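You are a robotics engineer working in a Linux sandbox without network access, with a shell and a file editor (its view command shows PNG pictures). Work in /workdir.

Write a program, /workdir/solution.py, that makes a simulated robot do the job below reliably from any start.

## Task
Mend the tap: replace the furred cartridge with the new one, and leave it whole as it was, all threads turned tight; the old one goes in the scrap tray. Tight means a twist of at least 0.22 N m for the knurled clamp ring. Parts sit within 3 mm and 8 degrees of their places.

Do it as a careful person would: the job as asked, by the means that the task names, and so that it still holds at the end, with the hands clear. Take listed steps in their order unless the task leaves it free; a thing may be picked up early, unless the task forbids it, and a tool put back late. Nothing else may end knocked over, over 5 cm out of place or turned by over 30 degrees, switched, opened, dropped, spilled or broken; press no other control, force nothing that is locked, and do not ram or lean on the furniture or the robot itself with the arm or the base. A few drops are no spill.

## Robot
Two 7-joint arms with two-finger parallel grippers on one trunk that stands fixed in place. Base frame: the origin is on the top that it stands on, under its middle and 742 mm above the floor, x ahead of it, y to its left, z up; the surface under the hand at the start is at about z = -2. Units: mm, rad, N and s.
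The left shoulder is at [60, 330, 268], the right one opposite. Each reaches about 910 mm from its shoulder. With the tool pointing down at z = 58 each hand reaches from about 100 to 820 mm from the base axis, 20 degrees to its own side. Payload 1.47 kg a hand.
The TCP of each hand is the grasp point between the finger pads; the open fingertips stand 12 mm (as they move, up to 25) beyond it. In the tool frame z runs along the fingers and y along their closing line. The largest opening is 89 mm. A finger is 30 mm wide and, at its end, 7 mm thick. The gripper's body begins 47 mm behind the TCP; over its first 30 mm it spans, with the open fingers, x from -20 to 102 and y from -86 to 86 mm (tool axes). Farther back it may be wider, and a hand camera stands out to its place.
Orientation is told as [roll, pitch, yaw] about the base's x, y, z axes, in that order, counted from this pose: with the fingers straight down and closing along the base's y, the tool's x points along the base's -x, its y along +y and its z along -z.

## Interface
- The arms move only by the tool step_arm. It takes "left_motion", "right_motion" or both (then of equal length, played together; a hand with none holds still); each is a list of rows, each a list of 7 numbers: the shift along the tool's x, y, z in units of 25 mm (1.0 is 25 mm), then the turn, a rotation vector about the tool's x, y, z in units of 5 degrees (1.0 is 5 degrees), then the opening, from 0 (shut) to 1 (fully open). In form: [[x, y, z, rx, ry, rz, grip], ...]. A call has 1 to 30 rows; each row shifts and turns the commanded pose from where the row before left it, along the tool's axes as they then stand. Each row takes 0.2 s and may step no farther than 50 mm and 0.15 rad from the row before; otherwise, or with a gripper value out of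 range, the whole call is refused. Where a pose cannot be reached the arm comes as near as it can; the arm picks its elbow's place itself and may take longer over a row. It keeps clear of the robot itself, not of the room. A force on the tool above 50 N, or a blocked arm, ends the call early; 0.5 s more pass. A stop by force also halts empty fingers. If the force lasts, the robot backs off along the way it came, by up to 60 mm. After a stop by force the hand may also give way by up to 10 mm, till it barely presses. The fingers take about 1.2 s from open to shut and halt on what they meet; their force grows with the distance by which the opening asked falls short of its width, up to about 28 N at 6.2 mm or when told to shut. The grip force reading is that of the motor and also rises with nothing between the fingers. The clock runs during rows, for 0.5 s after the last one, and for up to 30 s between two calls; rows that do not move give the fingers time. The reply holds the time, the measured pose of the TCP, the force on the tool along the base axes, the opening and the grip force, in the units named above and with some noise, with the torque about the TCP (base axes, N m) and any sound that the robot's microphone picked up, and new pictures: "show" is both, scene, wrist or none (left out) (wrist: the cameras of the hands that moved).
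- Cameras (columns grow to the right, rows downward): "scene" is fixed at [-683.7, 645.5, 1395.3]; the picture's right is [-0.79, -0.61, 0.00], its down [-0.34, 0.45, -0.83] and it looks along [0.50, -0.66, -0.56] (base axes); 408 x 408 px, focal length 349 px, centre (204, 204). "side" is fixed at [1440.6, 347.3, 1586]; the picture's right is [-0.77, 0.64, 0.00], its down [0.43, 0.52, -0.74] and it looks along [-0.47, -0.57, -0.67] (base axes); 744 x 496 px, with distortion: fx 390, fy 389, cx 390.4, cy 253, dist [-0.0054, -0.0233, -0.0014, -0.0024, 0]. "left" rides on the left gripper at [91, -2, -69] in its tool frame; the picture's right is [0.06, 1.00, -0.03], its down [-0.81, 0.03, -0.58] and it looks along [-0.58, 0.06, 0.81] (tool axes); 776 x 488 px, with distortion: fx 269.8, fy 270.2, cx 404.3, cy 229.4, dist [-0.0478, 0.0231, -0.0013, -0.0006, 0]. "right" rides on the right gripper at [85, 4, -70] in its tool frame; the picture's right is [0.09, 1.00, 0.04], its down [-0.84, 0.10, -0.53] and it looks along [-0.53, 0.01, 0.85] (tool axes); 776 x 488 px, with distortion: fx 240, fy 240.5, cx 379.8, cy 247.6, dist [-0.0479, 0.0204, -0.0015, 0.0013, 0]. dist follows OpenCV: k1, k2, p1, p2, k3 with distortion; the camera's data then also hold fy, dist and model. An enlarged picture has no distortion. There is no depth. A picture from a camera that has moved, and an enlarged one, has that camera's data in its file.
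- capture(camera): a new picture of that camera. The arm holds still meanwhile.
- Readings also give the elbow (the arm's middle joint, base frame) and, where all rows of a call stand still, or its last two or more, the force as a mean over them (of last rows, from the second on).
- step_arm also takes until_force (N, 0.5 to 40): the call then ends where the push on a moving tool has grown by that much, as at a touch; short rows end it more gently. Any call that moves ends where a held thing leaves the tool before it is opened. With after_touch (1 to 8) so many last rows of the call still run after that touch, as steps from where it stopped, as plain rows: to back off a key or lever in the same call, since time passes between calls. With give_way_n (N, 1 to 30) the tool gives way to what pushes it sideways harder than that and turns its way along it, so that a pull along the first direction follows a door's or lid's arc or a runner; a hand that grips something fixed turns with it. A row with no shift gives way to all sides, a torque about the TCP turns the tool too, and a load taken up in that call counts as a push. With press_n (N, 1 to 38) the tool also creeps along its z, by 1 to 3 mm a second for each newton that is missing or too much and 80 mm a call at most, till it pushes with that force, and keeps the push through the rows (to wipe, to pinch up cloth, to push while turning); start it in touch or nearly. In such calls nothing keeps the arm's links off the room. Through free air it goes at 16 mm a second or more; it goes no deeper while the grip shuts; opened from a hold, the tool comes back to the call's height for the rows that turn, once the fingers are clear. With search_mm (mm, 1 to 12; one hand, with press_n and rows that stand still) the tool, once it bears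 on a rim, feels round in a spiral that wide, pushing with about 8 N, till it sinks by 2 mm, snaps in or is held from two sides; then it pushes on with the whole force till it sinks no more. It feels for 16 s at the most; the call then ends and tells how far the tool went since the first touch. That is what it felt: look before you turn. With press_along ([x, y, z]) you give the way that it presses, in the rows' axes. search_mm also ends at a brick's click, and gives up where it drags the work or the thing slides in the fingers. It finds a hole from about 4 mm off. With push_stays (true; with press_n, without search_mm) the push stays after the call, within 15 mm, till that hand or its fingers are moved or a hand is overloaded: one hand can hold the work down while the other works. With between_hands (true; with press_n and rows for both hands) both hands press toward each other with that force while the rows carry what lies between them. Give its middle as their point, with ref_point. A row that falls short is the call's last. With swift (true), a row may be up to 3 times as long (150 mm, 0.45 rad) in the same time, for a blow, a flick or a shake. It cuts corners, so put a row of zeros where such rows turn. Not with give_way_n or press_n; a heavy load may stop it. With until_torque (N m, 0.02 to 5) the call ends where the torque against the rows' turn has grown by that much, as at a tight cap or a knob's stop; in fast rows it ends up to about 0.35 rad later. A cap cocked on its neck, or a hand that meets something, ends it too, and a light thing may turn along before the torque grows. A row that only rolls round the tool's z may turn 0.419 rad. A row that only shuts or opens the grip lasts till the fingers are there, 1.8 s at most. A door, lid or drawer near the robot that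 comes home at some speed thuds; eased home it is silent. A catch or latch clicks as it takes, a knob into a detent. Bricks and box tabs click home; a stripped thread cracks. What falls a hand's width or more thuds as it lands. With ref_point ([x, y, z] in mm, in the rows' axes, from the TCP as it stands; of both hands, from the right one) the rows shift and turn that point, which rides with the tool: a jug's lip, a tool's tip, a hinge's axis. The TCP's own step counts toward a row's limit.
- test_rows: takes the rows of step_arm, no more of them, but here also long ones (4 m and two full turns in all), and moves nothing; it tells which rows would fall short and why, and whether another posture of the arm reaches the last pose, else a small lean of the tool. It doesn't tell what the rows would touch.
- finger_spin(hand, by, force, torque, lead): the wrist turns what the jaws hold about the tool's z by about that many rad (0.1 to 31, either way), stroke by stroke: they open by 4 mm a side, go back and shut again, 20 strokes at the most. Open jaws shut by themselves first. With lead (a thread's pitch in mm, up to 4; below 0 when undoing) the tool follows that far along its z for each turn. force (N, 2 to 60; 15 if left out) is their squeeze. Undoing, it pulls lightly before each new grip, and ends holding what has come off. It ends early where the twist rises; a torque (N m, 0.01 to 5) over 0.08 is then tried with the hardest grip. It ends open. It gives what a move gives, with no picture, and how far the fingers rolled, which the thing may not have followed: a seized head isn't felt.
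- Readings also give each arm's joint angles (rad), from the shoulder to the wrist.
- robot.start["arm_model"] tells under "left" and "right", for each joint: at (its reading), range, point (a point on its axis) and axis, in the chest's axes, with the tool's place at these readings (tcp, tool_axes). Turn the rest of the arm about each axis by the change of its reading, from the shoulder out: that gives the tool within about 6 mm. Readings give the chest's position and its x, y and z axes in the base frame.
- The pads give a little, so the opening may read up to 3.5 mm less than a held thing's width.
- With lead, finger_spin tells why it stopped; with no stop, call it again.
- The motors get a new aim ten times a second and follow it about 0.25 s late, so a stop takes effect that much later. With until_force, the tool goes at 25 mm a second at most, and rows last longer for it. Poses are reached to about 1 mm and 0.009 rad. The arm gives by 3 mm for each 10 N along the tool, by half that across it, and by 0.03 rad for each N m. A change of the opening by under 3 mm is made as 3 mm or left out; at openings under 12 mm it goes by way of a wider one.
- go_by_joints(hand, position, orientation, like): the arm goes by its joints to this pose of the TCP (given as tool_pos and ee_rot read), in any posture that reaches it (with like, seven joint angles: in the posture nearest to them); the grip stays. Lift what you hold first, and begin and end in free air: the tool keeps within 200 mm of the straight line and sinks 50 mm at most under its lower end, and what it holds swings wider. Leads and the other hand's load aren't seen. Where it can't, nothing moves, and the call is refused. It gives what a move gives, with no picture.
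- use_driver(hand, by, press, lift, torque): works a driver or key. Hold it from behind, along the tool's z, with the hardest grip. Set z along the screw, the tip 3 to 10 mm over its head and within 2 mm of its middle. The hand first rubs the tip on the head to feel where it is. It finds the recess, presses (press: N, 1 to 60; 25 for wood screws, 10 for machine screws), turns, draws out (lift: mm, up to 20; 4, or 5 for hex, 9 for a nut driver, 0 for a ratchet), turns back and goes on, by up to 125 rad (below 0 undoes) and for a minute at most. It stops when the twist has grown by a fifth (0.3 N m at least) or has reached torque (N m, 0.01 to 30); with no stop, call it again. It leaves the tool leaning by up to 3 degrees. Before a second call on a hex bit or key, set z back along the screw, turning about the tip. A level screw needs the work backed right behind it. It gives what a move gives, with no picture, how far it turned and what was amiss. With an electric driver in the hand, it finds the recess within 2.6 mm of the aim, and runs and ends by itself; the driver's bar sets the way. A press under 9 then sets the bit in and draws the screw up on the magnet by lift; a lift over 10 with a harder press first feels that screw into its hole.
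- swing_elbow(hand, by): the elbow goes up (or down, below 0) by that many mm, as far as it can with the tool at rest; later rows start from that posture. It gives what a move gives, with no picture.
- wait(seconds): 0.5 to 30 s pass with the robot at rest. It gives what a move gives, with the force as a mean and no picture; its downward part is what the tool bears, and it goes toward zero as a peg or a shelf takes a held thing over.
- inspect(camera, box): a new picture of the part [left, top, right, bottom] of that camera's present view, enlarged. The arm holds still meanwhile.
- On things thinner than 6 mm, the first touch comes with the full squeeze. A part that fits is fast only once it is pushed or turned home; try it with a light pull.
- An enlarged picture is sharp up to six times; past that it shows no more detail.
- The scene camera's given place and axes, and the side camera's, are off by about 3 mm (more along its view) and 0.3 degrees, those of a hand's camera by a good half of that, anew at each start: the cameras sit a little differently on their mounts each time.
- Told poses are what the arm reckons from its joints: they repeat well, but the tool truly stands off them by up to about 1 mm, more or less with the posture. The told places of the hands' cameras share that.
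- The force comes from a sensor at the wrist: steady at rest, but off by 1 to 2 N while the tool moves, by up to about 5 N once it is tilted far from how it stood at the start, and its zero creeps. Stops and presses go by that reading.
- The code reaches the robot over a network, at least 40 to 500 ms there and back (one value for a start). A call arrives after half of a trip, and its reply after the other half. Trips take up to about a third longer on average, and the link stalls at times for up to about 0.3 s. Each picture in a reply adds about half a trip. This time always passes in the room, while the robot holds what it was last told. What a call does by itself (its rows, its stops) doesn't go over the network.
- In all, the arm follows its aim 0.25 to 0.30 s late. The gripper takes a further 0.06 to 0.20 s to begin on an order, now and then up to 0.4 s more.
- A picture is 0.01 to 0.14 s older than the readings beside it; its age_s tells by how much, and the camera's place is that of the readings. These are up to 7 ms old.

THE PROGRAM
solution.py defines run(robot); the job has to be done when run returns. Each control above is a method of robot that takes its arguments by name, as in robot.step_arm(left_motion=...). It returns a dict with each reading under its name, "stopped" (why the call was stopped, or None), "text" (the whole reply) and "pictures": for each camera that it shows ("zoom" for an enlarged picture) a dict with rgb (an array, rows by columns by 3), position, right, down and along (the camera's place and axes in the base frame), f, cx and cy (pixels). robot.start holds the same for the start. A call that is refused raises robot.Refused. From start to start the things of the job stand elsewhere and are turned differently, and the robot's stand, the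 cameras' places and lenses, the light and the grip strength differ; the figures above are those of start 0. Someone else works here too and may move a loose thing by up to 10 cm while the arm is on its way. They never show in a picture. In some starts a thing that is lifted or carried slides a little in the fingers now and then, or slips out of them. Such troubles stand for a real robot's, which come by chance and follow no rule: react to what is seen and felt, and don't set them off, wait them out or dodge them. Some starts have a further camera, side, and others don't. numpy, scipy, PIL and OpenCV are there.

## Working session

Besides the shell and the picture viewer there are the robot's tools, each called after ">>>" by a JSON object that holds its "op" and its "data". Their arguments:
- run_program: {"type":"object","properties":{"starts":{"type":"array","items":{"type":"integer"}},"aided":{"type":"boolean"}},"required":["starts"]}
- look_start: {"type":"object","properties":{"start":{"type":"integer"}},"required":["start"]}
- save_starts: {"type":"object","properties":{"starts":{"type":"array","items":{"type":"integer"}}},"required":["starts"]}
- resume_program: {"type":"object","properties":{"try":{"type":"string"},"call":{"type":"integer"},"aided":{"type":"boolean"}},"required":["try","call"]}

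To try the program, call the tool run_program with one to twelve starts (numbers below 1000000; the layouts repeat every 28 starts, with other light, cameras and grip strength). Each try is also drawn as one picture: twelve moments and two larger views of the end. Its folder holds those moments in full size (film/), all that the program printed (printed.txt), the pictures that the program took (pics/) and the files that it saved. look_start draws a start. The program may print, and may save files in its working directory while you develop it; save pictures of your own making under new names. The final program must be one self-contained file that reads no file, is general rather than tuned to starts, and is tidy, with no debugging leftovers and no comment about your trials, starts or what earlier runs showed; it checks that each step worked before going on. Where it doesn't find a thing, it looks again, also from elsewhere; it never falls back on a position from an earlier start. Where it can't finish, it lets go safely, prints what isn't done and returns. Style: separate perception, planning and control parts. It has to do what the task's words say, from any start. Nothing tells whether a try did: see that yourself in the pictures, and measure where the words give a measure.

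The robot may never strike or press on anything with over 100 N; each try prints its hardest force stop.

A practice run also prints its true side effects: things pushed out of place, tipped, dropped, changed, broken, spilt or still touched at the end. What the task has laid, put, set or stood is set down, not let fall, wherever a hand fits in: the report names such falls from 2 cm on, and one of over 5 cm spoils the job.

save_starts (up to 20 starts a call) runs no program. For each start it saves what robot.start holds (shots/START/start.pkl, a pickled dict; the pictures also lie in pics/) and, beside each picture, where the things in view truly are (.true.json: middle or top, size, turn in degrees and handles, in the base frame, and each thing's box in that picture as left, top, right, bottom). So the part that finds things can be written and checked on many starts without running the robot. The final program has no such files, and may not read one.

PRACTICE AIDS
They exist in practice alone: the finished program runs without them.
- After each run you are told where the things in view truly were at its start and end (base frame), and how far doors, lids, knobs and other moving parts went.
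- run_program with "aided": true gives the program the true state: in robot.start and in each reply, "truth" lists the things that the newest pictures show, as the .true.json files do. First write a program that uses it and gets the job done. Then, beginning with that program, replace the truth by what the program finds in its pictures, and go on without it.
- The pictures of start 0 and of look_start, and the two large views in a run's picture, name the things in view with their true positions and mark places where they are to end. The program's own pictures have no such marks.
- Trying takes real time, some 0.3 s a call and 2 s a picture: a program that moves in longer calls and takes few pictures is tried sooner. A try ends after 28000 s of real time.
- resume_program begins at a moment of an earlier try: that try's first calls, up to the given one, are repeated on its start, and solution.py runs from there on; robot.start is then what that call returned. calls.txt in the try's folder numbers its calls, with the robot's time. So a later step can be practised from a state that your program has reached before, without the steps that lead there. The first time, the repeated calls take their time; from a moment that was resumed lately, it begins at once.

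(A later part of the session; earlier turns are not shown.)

```bash
cd /workdir && cat src/p2_plan.py
```

```text
# ======================================================================================
# Planning
# ======================================================================================

JAW_ROOM = 22.0         # how much wider than a part the jaws open round it
PITCHES = (0.0, 0.3, -0.3)
EASY_REACH = 210, 600   # how far from its shoulder a hand points down at any height
KEEP_OFF = 245.0        # how near an open hand may come to the other shoulder
MEETING = (370.0, 0.0)  # where the hands pass a part on
CAMERA = (88, 0, -70)   # roughly where a hand's camera sits, in the tool's axes
WRIST_BACK = 247.0      # from the TCP to the wrist, along the tool
WRIST_ASIDE = 76.0      # and on from there to the forearm, across it
ROUND_WRIST = np.array([50 * (heading(i) * (i > 0) - UP) for i in range(7)])
HAND_BALLS = np.array([(0, 0, 0, 35), (0, -35, -40, 35), (0, 35, -40, 35), (0, 0, -95, 62), (85, 0, -80, 45),
                       (0, 0, -170, 52)])
FORBIDDEN = 20.0        # the strain of a pose in which the wrist would meet something


def outward(hand, p):
    """The yaw in the middle of the wrist's range: the camera faces away from the shoulder."""
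    d = p[:2] - SHOULDER[hand]
    return math.atan2(d[1], d[0]) + math.pi


def ceiling(hand, p):
    """How high over p the hand can point down."""
    return SHOULDER_HEIGHT - WRIST_BACK + math.sqrt(max(640 ** 2 - (apart(p, SHOULDER[hand]) - WRIST_ASIDE) ** 2, 0))


def lean_and_yaw(R):
    """Splits a tool's orientation into its lean from straight down and its yaw."""
    axis = np.cross(-UP, R[:, 2]) + (1e-7, 0, 0)
    lean = unit(axis) * math.atan2(np.linalg.norm(axis), -R[2, 2])
    return lean, Pose(UP, turn(-lean) @ R @ TOOL_DOWN).yaw


@lru_cache
def hand_points(width):
    """Points on the underside of the fingers, the gripper and the camera, in the tool's axes."""
    tip = fingertip(width)
    fingers = [(x, side * (width / 2 + out), tip - back) for x in (-15, 0, 15) for side in (1, -1)
               for out, back in ((0, 0), (8, 0), (16, 18), (30, 40), (42, 50))]
    body = [(x, y, -47) for x in (-20, 10, 40, 70, 102) for y in (-45, -15, 15, 45)]
    return np.array(fingers + body + [(x, y, -77) for x in (-44, 118) for y in (-25, 0, 25)], float)


def wrist_points(hand, tool):
    """Points on the underside of the wrist, in the room."""
    wrist = tool.backed(WRIST_BACK).p
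    joint = wrist + WRIST_ASIDE * turn(lean_and_yaw(tool.R)[0]) @ heading(outward(hand, tool.p))
    return np.concatenate([centre + ROUND_WRIST for centre in (joint, wrist, tool.backed(170).p)])


def gap_between(hand, tool, other_tool):
    """The gap between the two hands with their forearms, each taken as a chain of balls."""
    def balls(hand, tool):
        forearm = np.linspace(tool.backed(WRIST_BACK).p, at_height(SHOULDER[hand], 520), 7)
        return np.r_[np.c_[tool.apply(HAND_BALLS[:, :3]), HAND_BALLS[:, 3]], np.c_[forearm, np.full(7, 60)]]

    a, b = balls(hand, tool)[:, None], balls(OTHER[hand], other_tool)
    return (np.linalg.norm((a - b)[..., :3], axis=-1) - (a + b)[..., 3]).min()


def from_below(part, tool):
    """Whether a grasp leaves the part's top free for the other hand."""
    return tool.R[2, 2] > 0.95 and (part is not LEVER or abs(tool.R[0, 1]) > 0.9)


def grown(image, mm):
    size = 2 * round(mm / CELL) + 1
    return cv2.dilate(image.astype(np.float32), cv2.getStructuringElement(cv2.MORPH_ELLIPSE, (size, size)))


def excess(value, easy, limit):
    """0 up to the easy value, 1 at the limit, and growing fast beyond it."""
    return np.maximum((value - easy) / (limit - easy), 0) ** 2


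def cheapest(options):
    return min(options, key=lambda option: option[0])


def within(pose, size, points):
    return np.all(abs(pose.inverse().apply(points)[..., :2]) < np.array(size) / 2, axis=-1)


@dataclass
class Scene:
    """What is known of the work."""
    top: np.ndarray     # the cells of the plan that are table
    tap: Pose
    scale: float
    tray: Pose
    stand: np.ndarray
    fitted: list        # the parts on the tap, from the bottom up
    loose: dict         # the poses of the parts that lie about
    astray: set = field(default_factory=set)        # loose parts that fell and have not been seen since
    refused: list = field(default_factory=list)     # (hand, pose) that did not work in the present step

    @property
    def table(self):
        return self.tap.p[2]

    @property
    def summit(self):
        """The height of the open tap's highest point: its spindle's end, or its neck."""
        return self.table + self.scale * (NEW.seat + NEW.top if self.fitted else NECK_TOP)

    def shape(self, part):
        return Shape(part.solids, self.scale)

    def bodies(self, without):
        """The shapes and poses of the tap, the robot's feet and the loose parts but one."""
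        return [(tap_shape(self.fitted, self.scale), self.tap), (TRUNK, Pose.upright(self.table * UP)),
                *((ARM_FOOT, Pose.upright(at_height(p, self.table))) for p in SHOULDER.values()),
                *((self.shape(part), pose) for part, pose in self.loose.items() if part is not without)]

    def holders(self):
        return [(TRAY, self.tray), (STAND, Pose.upright(at_height(self.stand, self.table)))]

    def seat(self, part):
        return Pose.upright(self.tap.apply(part.seat * self.scale * UP), self.tap.yaw)

    def floor(self, p):
        """The height on which a loose thing rests at p."""
        if within(self.tap @ Pose.upright((PLATE_MIDDLE * self.scale, 0, 0)), np.multiply(PLATE_SIZE, self.scale), p):
            return self.table + PLATE_TOP * self.scale
        return self.table + TRAY_FLOOR * within(self.tray, TRAY_SIZE, p)

    def grasp(self, part, yaw=0.0, pitch=0.0):
        """The tool's pose, in the part's axes, that takes it from its top."""
        R = tool_axes(yaw, pitch)
        tips = (part.grip * self.scale + 15 * abs(math.sin(pitch))) * UP
        return Pose(tips - fingertip(part.width * self.scale) * R[:, 2], R)


@dataclass
class Grasp:
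    strain: float
    hand: str
    tool: Pose      # in the part's axes
    width: float
    room: float = JAW_ROOM


class Planner:
    """Chooses hands, grasps, places and ways from the heights of all that stands around."""

    UNKNOWN_HEIGHT = 275.0

    def __init__(self, scene, without=None):
        self.scene = scene
        things = np.full(scene.top.shape, scene.table, np.float32)
        for shape, pose in scene.holders() + scene.bodies(without):
            for points in shape.pieces(pose):
                under = footprint(points)
                things[under] = np.maximum(things[under], points[:, 2].max())
            if shape is TRAY:
                things[within(pose, np.subtract(TRAY_SIZE, 24), PLAN)] = pose.p[2]
        taken = things > scene.table + 1
        unknown = ~ndimage.binary_fill_holes(scene.top | (grown(taken, 60) > 0))
        heights = np.where(grown(unknown, 20) > 0, scene.table + self.UNKNOWN_HEIGHT, things)
        self.heights = [grown(heights, margin) for margin in (4, 15, 30)]
        self.space = CELL * ndimage.distance_transform_edt(~taken & scene.top)
        self.border = CELL * ndimage.distance_transform_edt(~unknown)

    def strain(self, hand, tool, width, room=JAW_ROOM):
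        """How awkward a pose is for a hand that is open round that width: 0 is easy, 1 at a limit."""
        back = tool.backed(WRIST_BACK).p - at_height(SHOULDER[hand], SHOULDER_HEIGHT)
        along = back @ tool.R[:, 2]
        stretch = math.hypot(along, math.sqrt(max(back @ back - along ** 2, 0)) - WRIST_ASIDE)
        lean, yaw = lean_and_yaw(tool.R)
        twist = abs(wrap(yaw - outward(hand, tool.p)))
        strain = excess(stretch, 150, 112) + excess(stretch, 580, 630) + excess(twist, 2.3, 2.9) + 0.02 * twist
        strain += excess(apart(tool.p, SHOULDER[OTHER[hand]]), KEEP_OFF + 25, KEEP_OFF)
        wrist = wrist_points(hand, tool)
        points = np.concatenate([tool.apply(hand_points(round(min(width + room, 89)))), wrist[wrist[:, 2] < 220]])
        for centre, radius in ((SHOULDER[hand], 60), (SHOULDER[OTHER[hand]], 135), (0, 35)):
            gap = np.linalg.norm(points[:, :2] - centre, axis=1).min() - radius
            strain += excess(gap - 40 * excess(np.linalg.norm(lean), 0.3, 1.0), 35, 0)
        if apart(tool.p, self.scene.tap.p) > 25:
            index = cells(points)
            strain += sum(weight * np.clip((heights[index] + 2 - points[:, 2]).max() / 4, 0, None) ** 0.2
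                          for weight, heights in zip((2.5, 0.3, 0.07), self.heights))
        strain += FORBIDDEN * np.any(wrist[:, 2] < self.heights[1][cells(wrist)] - 20)
        strain += 2 * sum(other == hand and apart(pose.p, tool.p) < 40 and np.trace(pose.R.T @ tool.R) > 2.9
                          for other, pose in self.scene.refused)
        return strain + np.linalg.norm(lean) / 2

    def sweep(self, hand):
        """The strain and the two ends of the hand's easiest wide turn over the tap."""
        p = (self.scene.seat(RING) @ self.scene.grasp(RING)).p
        yaws = outward(hand, p) + np.arange(-12, 13) * 0.2
        strains = [self.strain(hand, Pose(p, tool_axes(yaw)), RING.width) for yaw in yaws]
        return min((max(strains[i:j + 1]) + 0.08 * (14 - j + i), yaws[i], yaws[j])
                   for i, j in itertools.combinations(range(len(yaws)), 2) if 5 <= j - i <= 14)

    def grasps(self, part, pose, hands, places=(), pitches=PITCHES):
        """Ways to take an upright part, the easiest first; with places, to bring it to one of them too.

        The new cartridge is best taken with its lug toward the camera.
        """
        width = part.width * self.scene.scale
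        found = []
        for hand, pitch in itertools.product(hands, pitches):
            yaws = outward(hand, pose.p) - pose.yaw + np.arange(16) * math.pi / 8
            for yaw in (0, math.pi) if part is LEVER else yaws:
                tool = self.scene.grasp(part, yaw, pitch)
                strain = self.strain(hand, pose @ tool, width) + 0.12 * (1 + tool.R[1, 0]) * (part is NEW)
                strain += min((self.strain(hand, place @ tool, width) for place in places if strain < 3), default=0)
                found.append(Grasp(strain, hand, tool, width))
        return sorted(found, key=lambda grasp: grasp.strain)

    def any_grasp(self, part, pose):
        """The easiest way to take a part that lies any way up, so that it can be stood on its foot."""
        scale, points, found = self.scene.scale, self.scene.shape(part).points[::3], []
        for (middle, closing, width), side, i in itertools.product(part.pinches, (1, -1), range(32)):
            along = turn(closing * i * math.pi / 16) @ unit(np.cross(closing, (0, 1e-3, 1)))
            R = np.transpose([np.cross(side * closing, along), side * closing, along])
            tool, width = Pose(middle * scale, R).backed(fingertip(width * scale) - 6), width * scale
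            inside = tool.inverse().apply(points)
            if (pose @ tool).R[2, 2] > -0.45 or inside[:, 2].min() < -42 or any(
                    finger_shape(round(width + room)).contains(inside).any() for room in (3, 14)):
                continue
            after = 2 / width + (0.5 if from_below(part, tool) else self.standing(part, tool.inverse())[0])
            found += [Grasp(self.strain(hand, pose @ tool, width, room) + after + 6 / room, hand, tool, width, room)
                      for hand in SHOULDER for room in (JAW_ROOM, 9)]
        return min(found, key=lambda grasp: grasp.strain)

    def standing(self, part, hold):
        """How a held part is best set down: the strain, and its pose over the floor.

        Where the hand can't lean far enough, the part is set on its edge and tips onto its foot.
        Where that won't do either, it is laid down as it hangs.
        """
        lean, options = lean_and_yaw(hold.R.T)[0], []
        points = np.concatenate([self.scene.shape(part).points, hold.inverse().apply(hand_points(round(part.width)))])
        for share in np.linspace(0, 1, 16):
            pose = Pose(0 * UP, turn(-share * lean))
            rise, left = -(points @ pose.R[2]).min(), (1 - share) * np.linalg.norm(lean)
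            risk = excess(pose.tilt, 0, math.atan2(part.width, part.top)) + excess(rise, 0, 20)
            options.append((min(risk, 1.5) + excess(left, 0.5, 1.3) + 0.01 * left, pose.lifted(rise)))
        return cheapest(options)

    def meeting(self, part, hold, hand):
        """The pose in which one hand holds a part out to the other, and that other hand's grasp."""
        width, options = part.width * self.scene.scale, []
        facing = turn((math.copysign(math.pi / 2, SHOULDER[hand][1]), 0, 0))
        closing = math.atan2(hold.R[1, 1], hold.R[1, 0])
        for i, yaw in itertools.product(range(16), (closing, closing + math.pi)):
            pose = Pose(at_height(MEETING, self.scene.table + 390), facing) @ Pose.upright(0 * UP, i * math.pi / 8)
            give, take = pose @ hold.inverse(), self.scene.grasp(part, yaw)
            strain = self.strain(hand, give, width) + self.strain(OTHER[hand], pose @ take, width)
            options.append((strain, give, Grasp(strain, OTHER[hand], take, width)))
        return cheapest(options)[1:]

    def ways_to_plate(self, hand, start, other):
        """Ways on which a shut hand reaches in past the other one to just over the tap's plate, the easiest first."""
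        scene, options = self.scene, []

        def crowding(way):
            return excess(min(gap_between(hand, pose, other) for pose in way), 40, 10)

        for x, y, lean, i, twist in itertools.product((-25, 30, 85, 125), (-55, 55), (0.5, 0.75, 1.0), range(16),
                                                      range(-2, 3)):
            R = turn(lean * heading(i * math.pi / 8)) @ tool_axes(outward(hand, scene.tap.p) + twist)
            corner = min(hand_points(0)[:30] @ R.T, key=lambda point: point[2])
            tool = Pose(scene.tap.apply(np.multiply((x, y, PLATE_TOP), scene.scale)) - corner, R)
            way = [tool.lifted(12).backed(distance) for distance in (240, 160, 80, 0)]
            options.append((max(self.strain(hand, pose, 0, 0) for pose in way) + excess(x, 50, 170), way))
        options.sort(key=lambda option: option[0] + crowding(option[1]))
        ways = [(strain, self.route(hand, start, way[0], np.empty((0, 3))) + way) for strain, way in options[:60]]
        ways = sorted(((strain + crowding(way), way) for strain, way in ways), key=lambda option: option[0])
        return [way for strain, way in ways if strain < 2.5]

    def fitter(self):
        """The hand that is to work on the tap."""
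        scene = self.scene

        def cost(hand):
            errands = (self.grasps(NEW, scene.loose[NEW], [hand])[0], self.grasps(OLD, scene.tray, [hand])[0])
            return (self.sweep(hand)[0] + self.grasps(LEVER, scene.seat(LEVER), [hand], pitches=[0])[0].strain
                    + 0.1 * excess(apart(scene.tap.p, SHOULDER[hand]), 400, 570)
                    + sum(0.2 * min(grasp.strain, 1.5) for grasp in errands))

        return min(SHOULDER, key=cost)

    def tray_places(self):
        return [self.scene.tray @ Pose.upright((x, y, 0), yaw) for yaw in np.arange(12) * math.pi / 6
                for x, y in ((0, 0), (25, 12), (25, -12), (-25, 12), (-25, -12))]

    def tray_place(self, hold, hand):
        """The strain and the pose of the easiest place in the tray for the held cartridge."""
        return cheapest((self.strain(hand, place @ hold.inverse(), OLD.width) + apart(place.p, self.scene.tray.p) / 200,
                         place) for place in self.tray_places())

    def parking_place(self, part, hold, hand, start, next_hand):
        """Where a held part can stand on the table with room all round, in easy reach of both hands."""
        spots = PLAN[::7, ::7].reshape(-1, 3) + self.scene.table * UP
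        costs = np.linalg.norm(spots - start, axis=1) / 1000
        costs += excess(self.space[cells(spots)], 115, 50) + excess(self.border[cells(spots)], 190, 80)
        for shoulder in (SHOULDER[hand], SHOULDER[next_hand]):
            costs += excess(abs(np.linalg.norm(spots[:, :2] - shoulder, axis=1) - 415), 160, 230)
        outline, width = self.scene.shape(part).points[::10], part.width * self.scene.scale
        stance, options = self.standing(part, hold)[1], []
        for i, yaw in itertools.product(np.argsort(costs)[:90:2], np.arange(16) * math.pi / 8):
            foot = Pose.upright(spots[i], yaw)
            place = foot @ stance
            again = [self.strain(next_hand, foot @ self.scene.grasp(part, side), width) for side in (0, math.pi)]
            cost = costs[i] + self.strain(hand, (place @ hold.inverse()).lifted(8), width) + max(again) / 2
            options.append((cost + excess(self.space[cells(place.apply(outline))].min(), 70, 15), place))
        return cheapest(options)[1]

    def lookout(self, hand, p, beside=None):
        """A pose high over p, or as near as is easy, from which the camera sees it; or one beside such a pose."""
        scene, yaw = self.scene, math.pi + np.clip(outward(hand, p) - math.pi, -1.6, 1.6)
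        radius = np.clip(apart(p, SHOULDER[hand]), *EASY_REACH)
        spot = at_height(SHOULDER[hand], max(scene.table + 310, p[2] + 190)) - radius * heading(yaw)
        tools = [beside @ Pose.upright(120 * heading(0.3 * i)) if beside else Pose(spot, tool_axes(yaw + 0.4 * i))
                 for i in range(-6, 7)]
        tap, around = tap_shape(scene.fitted, scene.scale), [p + 20 * heading(i) for i in range(6)]
        return min(tools, key=lambda tool: (self.strain(hand, tool, 60)
                                            + tap.hides(scene.tap, around, tool.apply(CAMERA)).mean()))

    def route(self, hand, start, goal, load):
        """Poses round the shoulder to over the goal that keep the hand and its load (tool axes) over all things.

        The tool leans only at the two ends.
        """
        ends = []
        for pose in (start, goal):
            lean, yaw = lean_and_yaw(pose.R)
            side = outward(hand, pose.p)
            ends.append(np.array([pose.p[2], side, apart(pose.p, SHOULDER[hand]), wrap(yaw - side), *lean]))
        level = (min if len(load) else max)(start.p[2], goal.p[2])
        leave, arrive = ([level, end[1], np.clip(end[2], *EASY_REACH), end[3], 0, 0, 0] for end in ends)
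        states = [ends[0]]
        for end in (leave, arrive, ends[1]):
            steps = abs(end - states[-1])[1:] / (0.09, 35, 0.25, 0.15, 0.15, 0.15)
            states.extend(np.linspace(states[-1], end, int(steps.max()) + 2)[1:])
        states = np.array(states)
        margin, width = (20, 50) if len(load) else (60, 89)

        def safe_height(pose, margin):
            own = np.concatenate([pose.apply(hand_points(width)), wrist_points(hand, pose)])
            points = np.concatenate([own - 20 * math.sin(pose.tilt) * UP, pose.apply(load)])
            ground = np.maximum(self.heights[1][cells(points)], self.scene.table + margin)
            return (np.minimum(ground + margin, self.scene.table + self.UNKNOWN_HEIGHT + 15) - points[:, 2]).max()

        poses = [Pose(at_height(SHOULDER[hand], 0) - radius * heading(side), turn(lean) @ tool_axes(side + twist))
                 for _, side, radius, twist, *lean in states]
        heights = np.maximum(np.minimum(states[:, 0], [ceiling(hand, pose.p) for pose in poses]),
                             ndimage.maximum_filter1d([safe_height(pose, margin) for pose in poses], 3))
        over_goal = poses[-1].lifted(max(goal.p[2], safe_height(poses[-1], 30)))
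        return [pose.lifted(z) for pose, z in zip(poses, heights)] + [over_goal]

    def resting_spots(self, p):
        """Spots round p on the table and on the tap's plate."""
        steps = np.arange(-200, 201, 80)
        return [at_height(q, z) for q in (p + (x, y, 0) for x in steps for y in steps)
                if apart(p, q) < 270 and self.border[cells(q + 40 * unit(p - q))] > 0
                for z in {self.scene.floor(q + 50 * heading(i)) for i in range(6)}]

    def search_points(self, p):
        """Places that cover the table in reach, beginning and ending at p."""
        grid = [q for q in PLAN[95:290:70, 35::70].reshape(-1, 3) if self.border[cells(q)] > 0]
        return [p] + sorted((q for q in grid if apart(p, q) > 60), key=lambda q: apart(p, q)) + [p]
```

```bash
cd /workdir && cat src/p0_model.py src/p0b_shapes.py; ls runs | tail -20
```

```text
"""Mends the mixer tap: lever, dome and ring off, cartridges changed, and all put back.

The file has five parts: the shapes of the things, perception, planning, control and the job.
Lengths are in mm, angles in rad, forces in N and torques in N m.
"""
import contextlib
import itertools
import math
from dataclasses import dataclass, field, replace
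from functools import cached_property, lru_cache, partial

import cv2
import numpy as np
from scipy import linalg, ndimage, optimize
from scipy.spatial.transform import Rotation

# ======================================================================================
# Geometry and the shapes of the things
# ======================================================================================

UP = np.array([0.0, 0.0, 1.0])
TOOL_DOWN = np.diag([-1.0, 1.0, -1.0])
SHOULDER = {"left": np.array([60.0, 330.0]), "right": np.array([60.0, -330.0])}
SHOULDER_HEIGHT = 268.0
OTHER = {"left": "right", "right": "left"}


def wrap(angle):
    return (angle + math.pi) % (2 * math.pi) - math.pi


def unit(v):
    return v / np.maximum(np.linalg.norm(v, axis=-1, keepdims=True), 1e-9)


def heading(angle):
    return np.array([math.cos(angle), math.sin(angle), 0.0])


def at_height(p, z):
    return np.array([p[0], p[1], z], float)


def apart(p, q):
    """Level distance between two points."""
    return math.hypot(p[0] - q[0], p[1] - q[1])


def turn(vector):
    return Rotation.from_rotvec(vector).as_matrix()


def tool_axes(yaw, pitch=0.0, roll=0.0):
    return Rotation.from_euler("xyz", [roll, pitch, yaw]).as_matrix() @ TOOL_DOWN


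def fingertip(width):
    """How far the fingertips stand beyond the TCP; they swing on 55 mm links."""
    return math.sqrt(55.0 ** 2 - (width / 2 - 9.0) ** 2) - 30.0


@dataclass
class Pose:
    p: np.ndarray
    R: np.ndarray

    @staticmethod
    def upright(p, yaw=0.0):
        return Pose(np.array(p, float), turn(yaw * UP))

    def __matmul__(self, other):
        return Pose(self.p + self.R @ other.p, self.R @ other.R)

    def inverse(self):
        return Pose(-self.R.T @ self.p, self.R.T)

    def lifted(self, height):
        return Pose(self.p + height * UP, self.R)

    def backed(self, distance):
        """A tool's pose drawn back along its fingers."""
        return Pose(self.p - distance * self.R[:, 2], self.R)

    def raised(self, distance):
        """A tool's pose drawn upward as far as that can be without moving along its closing line."""
        return Pose(self.p + distance * unit(UP - self.R[2, 1] * self.R[:, 1]), self.R)

    def apply(self, points):
        return np.asarray(points, float) @ self.R.T + self.p

    @property
    def yaw(self):
        return math.atan2(self.R[1, 0] - self.R[0, 1], self.R[0, 0] + self.R[1, 1])

    @property
    def tilt(self):
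        return math.acos(np.clip(self.R[2, 2], -1, 1))


@dataclass
class Solid:
    """Points along a solid's edges, and a test for points inside it.

    A row of edges holds the point, the edge's direction, the normals of the two faces that meet
    there, and 1 if they meet at a crease.
    """
    edges: np.ndarray
    contains: object

    def lifted(self, height):
        return Solid(self.edges + height * np.eye(13)[2], lambda points: self.contains(points - height * UP))

    def rough(self):
        """The same solid as a mere bulk, whose edges are not looked for."""
        return Solid(self.edges * (np.arange(13) < 6), self.contains)


def lathe(*profile):
    """A solid of revolution about z, from its (radius, height) corners in anticlockwise order."""
    corners = np.array(profile, float)
    sides = np.roll(corners, -1, 0) - corners
    normals = unit(sides[:, ::-1] * (1, -1))
    step = 2 * math.pi / 48
    angles = np.arange(48) * step

    def around(r, z, offset=0.0):
        return np.c_[r * np.cos(angles + offset), r * np.sin(angles + offset), np.full(48, z)]

    rows = []
    for corner, side, normal, before in zip(corners, sides, normals, np.roll(normals, 1, 0)):
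        if corner[0] > 0:
            rows.append(np.c_[around(*corner), around(1, 0, math.pi / 2), around(*normal), around(*before),
                              np.full(48, normal @ before < 0.8)])
        count = min(8, int(abs(side[1]) / 2.5))
        for t in (np.arange(count) + 0.5) / max(count, 1):
            if corner[0] + side[0] > 0:
                rows.append(np.c_[around(*(corner + t * side)), around(*unit(side)), around(*normal, step / 2),
                                  around(*normal, -step / 2), np.zeros(48)])
    low = corners[:, 1].min() - 1
    section = np.zeros((int(4 * (corners[:, 1].max() - low)) + 5, int(4 * corners[:, 0].max()) + 5), np.uint8)
    cv2.fillPoly(section, [np.rint(4 * (corners - (0, low))).astype(np.int32)], 1)
    section = cv2.erode(section, np.ones((5, 5), np.uint8)) > 0

    def contains(points):
        r = np.minimum(4 * np.hypot(points[..., 0], points[..., 1]) + 0.5, section.shape[1] - 1)
        z = np.clip(4 * (points[..., 2] - low) + 0.5, 0, section.shape[0] - 1)
        return section[z.astype(int), r.astype(int)]

    return Solid(np.concatenate(rows), contains)


def block(x, y, z, slope=0.0):
    """A box between the given limits, rising along x by its slope."""
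    low, high = np.array([x, y, z], float).T
    rows = []
    for a, b, c in ((0, 1, 2), (1, 2, 0), (2, 0, 1)):
        count = min(20, round((high[a] - low[a]) / 1.7))
        for side_b, side_c, i in itertools.product((-1, 1), (-1, 1), range(count)):
            axes = np.eye(3)[[a, b, c]] * [[1], [side_b], [side_c]]
            where = ((2 * i + 1) / count - 1) * 0.9 * axes[0] + axes[1] + axes[2]
            point = (high + low + where * (high - low)) / 2
            rows.append([*(point + slope * point[0] * UP), *(axes[0] + slope * axes[0, 0] * UP), *axes[1:].flat, 1])

    def contains(points):
        level = points - slope * points[..., :1] * UP
        return np.all((level > low + 0.3) & (level < high - 0.3), axis=-1)

    return Solid(np.array(rows), contains)


class Shape:
    """Solids that form one thing, at a given scale."""

    RAY_STEPS = np.geomspace(1.0, 300.0, 35)[:, None, None]

    def __init__(self, solids, scale=1.0):
        self.solids, self.scale = solids, scale
        self.edges = np.concatenate([solid.edges for solid in solids])
        self.points = self.edges[:, :3] * scale

    def contains(self, points):
        return np.any([solid.contains(points / self.scale) for solid in self.solids], axis=0)

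    def pieces(self, pose):
        """The points of each solid, in the room."""
        return [pose.apply(solid.edges[:, :3] * self.scale) for solid in self.solids]

    def hides(self, pose, points, eye):
        """Which points the thing, in that pose, hides from the eye."""
        back = pose.inverse()
        points, eye = back.apply(points), back.apply(eye)
        return self.contains(points + self.RAY_STEPS * unit(eye - points)).any(axis=0)

    def contour(self, pose, eye, every=1):
        """Points and directions, in the thing's axes, of the creases and outlines that the eye sees."""
        sight = pose.inverse().apply(eye) - self.points
        a, b = (np.einsum("ij,ij->i", sight, self.edges[:, i:i + 3]) > 0 for i in (6, 9))
        shown = np.flatnonzero((a != b) | (a & (self.edges[:, 12] > 0)))[::every]
        shown = shown[~self.hides(pose, pose.apply(self.points[shown]), eye)]
        return self.points[shown], self.edges[shown, 3:6]


@dataclass(eq=False)
class Part:
    """A part of the tap at its nominal size. Its origin is the middle of its foot."""
    name: str
    seat: float     # its foot over the table when it is fitted
    entry: float    # if it stops higher than this over its seat, it bears on a rim
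    top: float      # its top over its foot
    width: float    # where the jaws take it
    grip: float     # the fingertips over its foot
    astride: float  # the jaws' opening for a press on its top
    keyed: bool     # whether its turn about its axis matters
    tint: tuple     # the range of its colour, as log(green / blue)
    seen: float     # the share of its contour that has to lie on edges of a picture
    pinches: list   # where else the jaws can take it: middle, closing direction and width
    solids: list    # its round body comes first


def all_round(width, *heights):
    return [(z * UP, heading(i * math.pi / 8), width) for z in heights for i in range(8)]


def by_faces(width, radius):
    return [(radius * heading(i * math.pi / 4) + width / 2 * UP, UP, width) for i in range(8)]


OLD = Part("furred cartridge", seat=131.3, entry=27.0, top=67.0, width=22.8, grip=36.5, astride=0.0, keyed=True,
           tint=(-0.12, 0.6), seen=0.4,
           pinches=all_round(22.8, 42.5, 50) + all_round(33.0, 8, 24) + [(33.3 * UP, UP, 66.6)],
           solids=[lathe((0, 0), (16.7, 0), (16.7, 33.2), (11.6, 33.2), (11.6, 45.5), (10.7, 46.9), (0, 46.9)),
                   lathe((15, 2.3), (16.8, 2.3), (16.8, 5.4), (15, 5.4)),
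                   block((-4.7, 4.7), (-4.7, 4.7), (46.9, 65.4)),
                   block((-2.7, 2.7), (-19.6, -15.3), (24.3, 33.4))])
NEW = replace(OLD, name="new cartridge", tint=(-3.0, -0.12), seen=0.45)
RING = Part("clamp ring", seat=155.0, entry=16.0, top=15.0, width=46.5, grip=1.5, astride=28.0, keyed=False,
            tint=(0.33, 3.0), seen=0.4,
            pinches=all_round(46.5, -2, 3, 7.5, 12, 17) + by_faces(14.5, 16),
            solids=[lathe((23.8, 0), (23.8, 11.4), (22.5, 14), (12, 14), (12, 11), (20, 11), (20, 0))])
DOME = Part("dome", seat=152.0, entry=9.0, top=29.0, width=53.7, grip=3.0, astride=21.0, keyed=False,
            tint=(-0.3, 0.33), seen=0.53,
            pinches=all_round(53.7, 4, 12, 20) + by_faces(28.0, 8),
            solids=[lathe((27.2, 0), (27.2, 20), (24.5, 20), (24.5, 0)),
                    lathe((27.2, 20), (26.3, 22), (23.6, 25.8), (16.5, 28.5), (12.7, 28.5), (12.7, 20))])
HANDLE = [(np.array([x, 0, 15.6 + 0.14 * x]), unit(np.array(closing)), width)
          for x in (50, 80) for closing, width in (((-0.14, 0, 1), 8.5), ((0, 1, 0), 17.5))]
LEVER = Part("lever", seat=183.9, entry=8.0, top=23.9, width=42.1, grip=3.0, astride=0.0, keyed=True,
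             tint=DOME.tint, seen=0.55,
             pinches=all_round(42.1, 4, 12) + HANDLE,
             solids=[lathe((0, 0), (21, 0), (21, 19.8), (18.1, 23.9), (0, 23.9)),
                     block((15, 97.2), (-8, 8), (12.6, 18.6), slope=0.14),
                     block((-4.8, 4.8), (0.9, 6.7), (23.9, 24)),
                     block((-4.8, 4.8), (-6.7, -0.9), (23.9, 24)),
                     block((-5.2, 5.2), (-5.2, 5.2), (-0.1, 0))])

PLATE_MIDDLE, PLATE_SIZE, PLATE_TOP = 67.3, (249.3, 163.0), 58.1
NECK_TOP = 164.1
TAP_BODY = [lathe((26.4, PLATE_TOP), (26.4, 150.6), (17, 150.6), (17, PLATE_TOP)),
            lathe((20.1, 150.6), (20.1, 162.4), (19.5, NECK_TOP), (17.9, NECK_TOP), (17, 150.6)),
            block((-57.4, 191.9), (-81.5, 81.5), (PLATE_TOP - 0.1, PLATE_TOP)),
            block((-57.4, 191.9), (-81.5, 81.5), (20, PLATE_TOP - 1)).rough(),
            block((20, 175), (-11, 11), (75, 108), slope=0.22).rough()]
TRAY_SIZE, TRAY_RIM, TRAY_FLOOR = (154.0, 124.0), 35.0, 4.0
STAND_SEAT, STAND_TOP = 11.3, 19.0
TRAY = Shape([block((-80, 80), (-65, 65), (-TRAY_FLOOR, TRAY_RIM - TRAY_FLOOR))])
STAND = Shape([lathe((0, 0), (58, 0), (58, STAND_TOP), (0, STAND_TOP))])
ARM_FOOT = Shape([lathe((0, 0), (72, 0), (72, 260), (0, 260)), block((-85, 85), (-85, 85), (0, 6))])
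TRUNK = Shape([lathe((0, 0), (60, 0), (60, 50), (45, 260), (0, 260))])


def tap_shape(parts, scale, unsure=None):
    """The tap with these parts on it; the unsure one only hides what is behind it."""
    return Shape(TAP_BODY + [(solid.rough() if part is unsure else solid).lifted(part.seat)
                             for part in parts for solid in part.solids], scale)


@lru_cache
def finger_shape(width):
    """The fingers and their links in the tool's axes."""
    tip = fingertip(width)
    return Shape([block((-16, 16), sorted((side * (width / 2 - 0.5), side * (width / 2 + thick))), (-60, tip - back))
                  for side in (1, -1) for thick, back in ((9, -1), (16, 18), (42, 45))])
037_start287
038_start289
038_start314
038_start315
038_start317
038_start318
038_start319
038_start320
038_start321
038_start322
038_start323
038_start324
038_start325
039_start320
040_start1
040_start10
040_start14
040_start25
040_start320
040_start5
```

```bash
cd /workdir && ls runs/040_start320 runs/040_start320/film; cat dev/hooks.py; cat dev/log.py; cat lg.sh
```

```text
runs/040_start320:
cal.pkl
calls.txt
film
film.png
log.txt
meta.pkl
pics
printed.txt
solution.py

runs/040_start320/film:
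00_0s.png
01_19s.png
02_35s.png
03_66s.png
04_82s.png
05_101s.png
06_115s.png
07_141s.png
08_169s.png
09_199s.png
10_242s.png
11_270s.png

_run=run
def run(robot):
    import time,traceback,pickle,builtins
    t0=time.time();spy=Spy(robot);G=globals();J=G['JOB']=[None]
    NM={LEVER:'tap lever',DOME:'tap dome',RING:'knurled clamp ring',OLD:'furred cartridge',NEW:'new cartridge',None:'mixer tap'}
    def say(*a): builtins.print(f'[{spy.n}]',*[str(x).replace('Trying again: ','').split('. Not done')[0] for x in a]);spy.note('PRINT',*a)
    G['print']=lambda *a,**k: builtins.print(*a,**k) if k else say(*a)
    def err(part,pose):
        t=spy.seen.get(NM[part]);s=J[0].scene.scale
        if pose is None: return 'None'+(f" true {t['centre']} tilt {t['tilt']}" if t else '')
        if not t: return f'at {pose.p.round(1).tolist()} yaw {math.degrees(pose.yaw):.1f} t {math.degrees(pose.tilt):.1f}'
        c={LEVER:(39.3,0,16.95),DOME:(0,0,14.5),RING:(0,0,7.5),None:(67.1,0,82.65)}.get(part,(0,-1.35,33.65))
        e=(pose.apply(np.array(c)*s)-t['centre']).round(1).tolist()
        return f"err {e} yaw {math.degrees(wrap(pose.yaw-math.radians(t['yaw'])))*(part is None or part.keyed):.1f} t {math.degrees(pose.tilt):.1f}/{t['tilt']}"
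    last=[0]
    def spied(name):
        f=G[name]
        def g(*a,**k):
            r=f(*a,**k);last[0]=r.score
            if name=='search_any_way_up' and len(a[3])==1 and r.score>0.36: spy.note('  hint %.2f'%r.score,err(a[0],r.pose))
            return r
        G[name]=g
    for n in('best_of','search_any_way_up'): spied(n)
    def hook(name):
        f=getattr(Job,name)
        def g(self,*a,**k):
            J[0]=self;part=next((x for x in a if isinstance(x,Part)),None);old=spy.tag;spy.tag=name+' '+((part or self.held).name if part or self.held else '')
            if not name.startswith('see_'): spy.note('>',spy.tag,*[f'{x.hand} {x.strain:.2f} w{x.width:.0f} pitch {math.degrees(math.pi-x.tool.tilt):.0f}' for x in a if isinstance(x,Grasp)])
            if name in('hunt','see_fallen'):
                sc=self.scene;pickle.dump(dict(part=part.name,pic=len(spy.meta),spot=a[1:],tap=(sc.tap.p,sc.tap.R),scale=sc.scale,tray=(sc.tray.p,sc.tray.R),stand=sc.stand,fitted=[p.name for p in sc.fitted],loose={p.name:(q.p,q.R) for p,q in sc.loose.items()}),open('states.pkl','ab'))
            try: r=f(self,*a,**k)
            except Trouble:
                spy.note('!',spy.tag,'%.2f'%last[0]);raise
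            finally: tag=spy.tag+' %.2f'%last[0];spy.tag=old
            sc=self.scene
            if name in('see_tap','measure_tap','survey'): spy.note('<',tag,err(None,sc.tap),'s %.3f'%sc.scale)
            if name=='measure_tap':
                c=self.arm.correction;spy.note('corr',c.p.round(2),(Rotation.from_matrix(c.R).as_rotvec()*1e3).round(1),self.fitter,'s %.3f'%sc.scale,'z %.1f'%sc.table)
                pickle.dump(dict(hand=self.fitter,p=c.p,R=c.R,s=sc.scale,z=sc.table,top=sc.top),open('cal.pkl','wb'))
            if name in('see_on_tap','see_loose','see_fallen'): spy.note('<',tag,err(part,r))
            if name=='hunt': say('found',part.name,'tilt %.0f z %.0f'%(math.degrees(r.tilt),r.p[2]-sc.table))
            if name=='see_held': spy.note('<',tag,err(self.held,self.arm.pose@self.hold),'hold',(self.hold.p-sc.grasp(self.held).inverse().p).round(1))
            if name=='close_on': spy.note('<',tag,err(part,a[1]))
            if name=='press_top': spy.note('<',tag,'gap %.1f'%(r-sc.seat(part).p[2]-part.top*sc.scale),self.arm.heard)
            if name=='screw_on': spy.note('<',tag,'twist %.2f'%self.arm.twist)
            if name=='enter': spy.note('<',tag,'over seat %.1f'%(self.arm.p[2]-r),self.arm.force.round(1))
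            return r
        setattr(Job,name,g)
    for n in 'survey measure_tap see_tap see_on_tap see_held see_loose see_fallen see_tray hunt close_on pick fetch set_down park draw_off pull unscrew scrap in_tray enter push_on screw_on press_top let_go hand_over'.split():
        if hasattr(Job,n): hook(n)
    try: (G.get('dev_run') or _run)(spy)
    except Exception: say(traceback.format_exc()[-700:])
    say('real',int(time.time()-t0),'cpu',int(time.process_time()))

class Spy:
    """Development only: logs calls, keeps camera data and truth."""
    def __init__(s,robot):
        import pickle
        s.r=robot;s.start=robot.start;s.Refused=robot.Refused;s.n=0;s.meta=[];s.tag='';s.read=dict(robot.start);s.truth={};s.f=open('log.txt','w')
        s.take(robot.start);s.t0=__import__('time').time()
    def take(s,r):
        s.seen={}
        for t in r.get('truth',[]) or []:
            s.seen[t['name']+(' top' if 'top' in t else '')]=t
        s.truth.update(s.seen)
    def note(s,*a):
        print('#',*a,file=s.f,flush=True)
    def __getattr__(s,name):
        def call(**k):
            import pickle
            r=getattr(s.r,name)(**k);s.n+=1
            if name=='inspect':
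                s.take(r);h=k['camera'];p=r['pictures']['zoom']
                s.meta.append(dict(n=s.n,tag=s.tag,hand=h,pos=s.read.get(h+'_tool_pos'),rot=s.read.get(h+'_ee_rot'),width=s.read.get(h+'_width'),truth=s.seen,cam={a:b for a,b in p.items() if a!='rgb'}))
                pickle.dump(s.meta,open('meta.pkl','wb'))
                print(s.n,'PIC',len(s.meta)-1,h,s.tag,'rt',int(__import__('time').time()-s.t0),file=s.f,flush=True)
            elif name=='test_rows':
                print(s.n,'test',r['text'][:160],file=s.f,flush=True)
            elif 'clock' in r:
                s.read.update(r)
                h=k.get('hand') or ('left' if 'left_motion' in k else 'right')
                o={a:b for a,b in k.items() if not a.endswith('motion') and a!='hand'}
                ex=[l for l in r['text'].split('\n') if not l.startswith(('left_','right_','clock','chest')) and 'joints allow' not in l and 'so far' not in l]
                if 'leant' in r['text']: print('LEANT',s.n,ex)
                e=np.degrees(r[h+'_ee_rot']).round(1).tolist()
                print(s.n,r['clock'],h[0],name if name!='step_arm' else len(k[h+'_motion']),r[h+'_tool_pos'],e,'F',r[h+'_ft_force'],'T',r[h+'_torque'],'w',r[h+'_width'],r[h+'_gripper_force'],'el',int(r[h+'_elbow'][2]),'j%.1f,%.1f,%.1f'%tuple(r[h+'_joint angles'][:3]),o or '',' | '.join(ex)[:300],file=s.f,flush=True)
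            return r
        return call
#!/bin/bash
# lg.sh run from to
awk -v a=$2 -v b=$3 '/^[0-9]/{n=$1+0} n>=a&&n<=b' /workdir/runs/$1/log.txt | grep -v 'every row is in reach\|hint 0.[345]' | sed -E 's/^([0-9]+) [0-9.]+ ([lr]) /\1 \2 /; s/ T \[[^]]*\]//; s/, /,/g; s/stopped in row/stop/; s/the force on the tool changed by as much as was asked//; s/head pan,tilt: \[[^]]*\]//; s/; the commanded pose is now the measured one//' | cut -c1-${4:-170}
```

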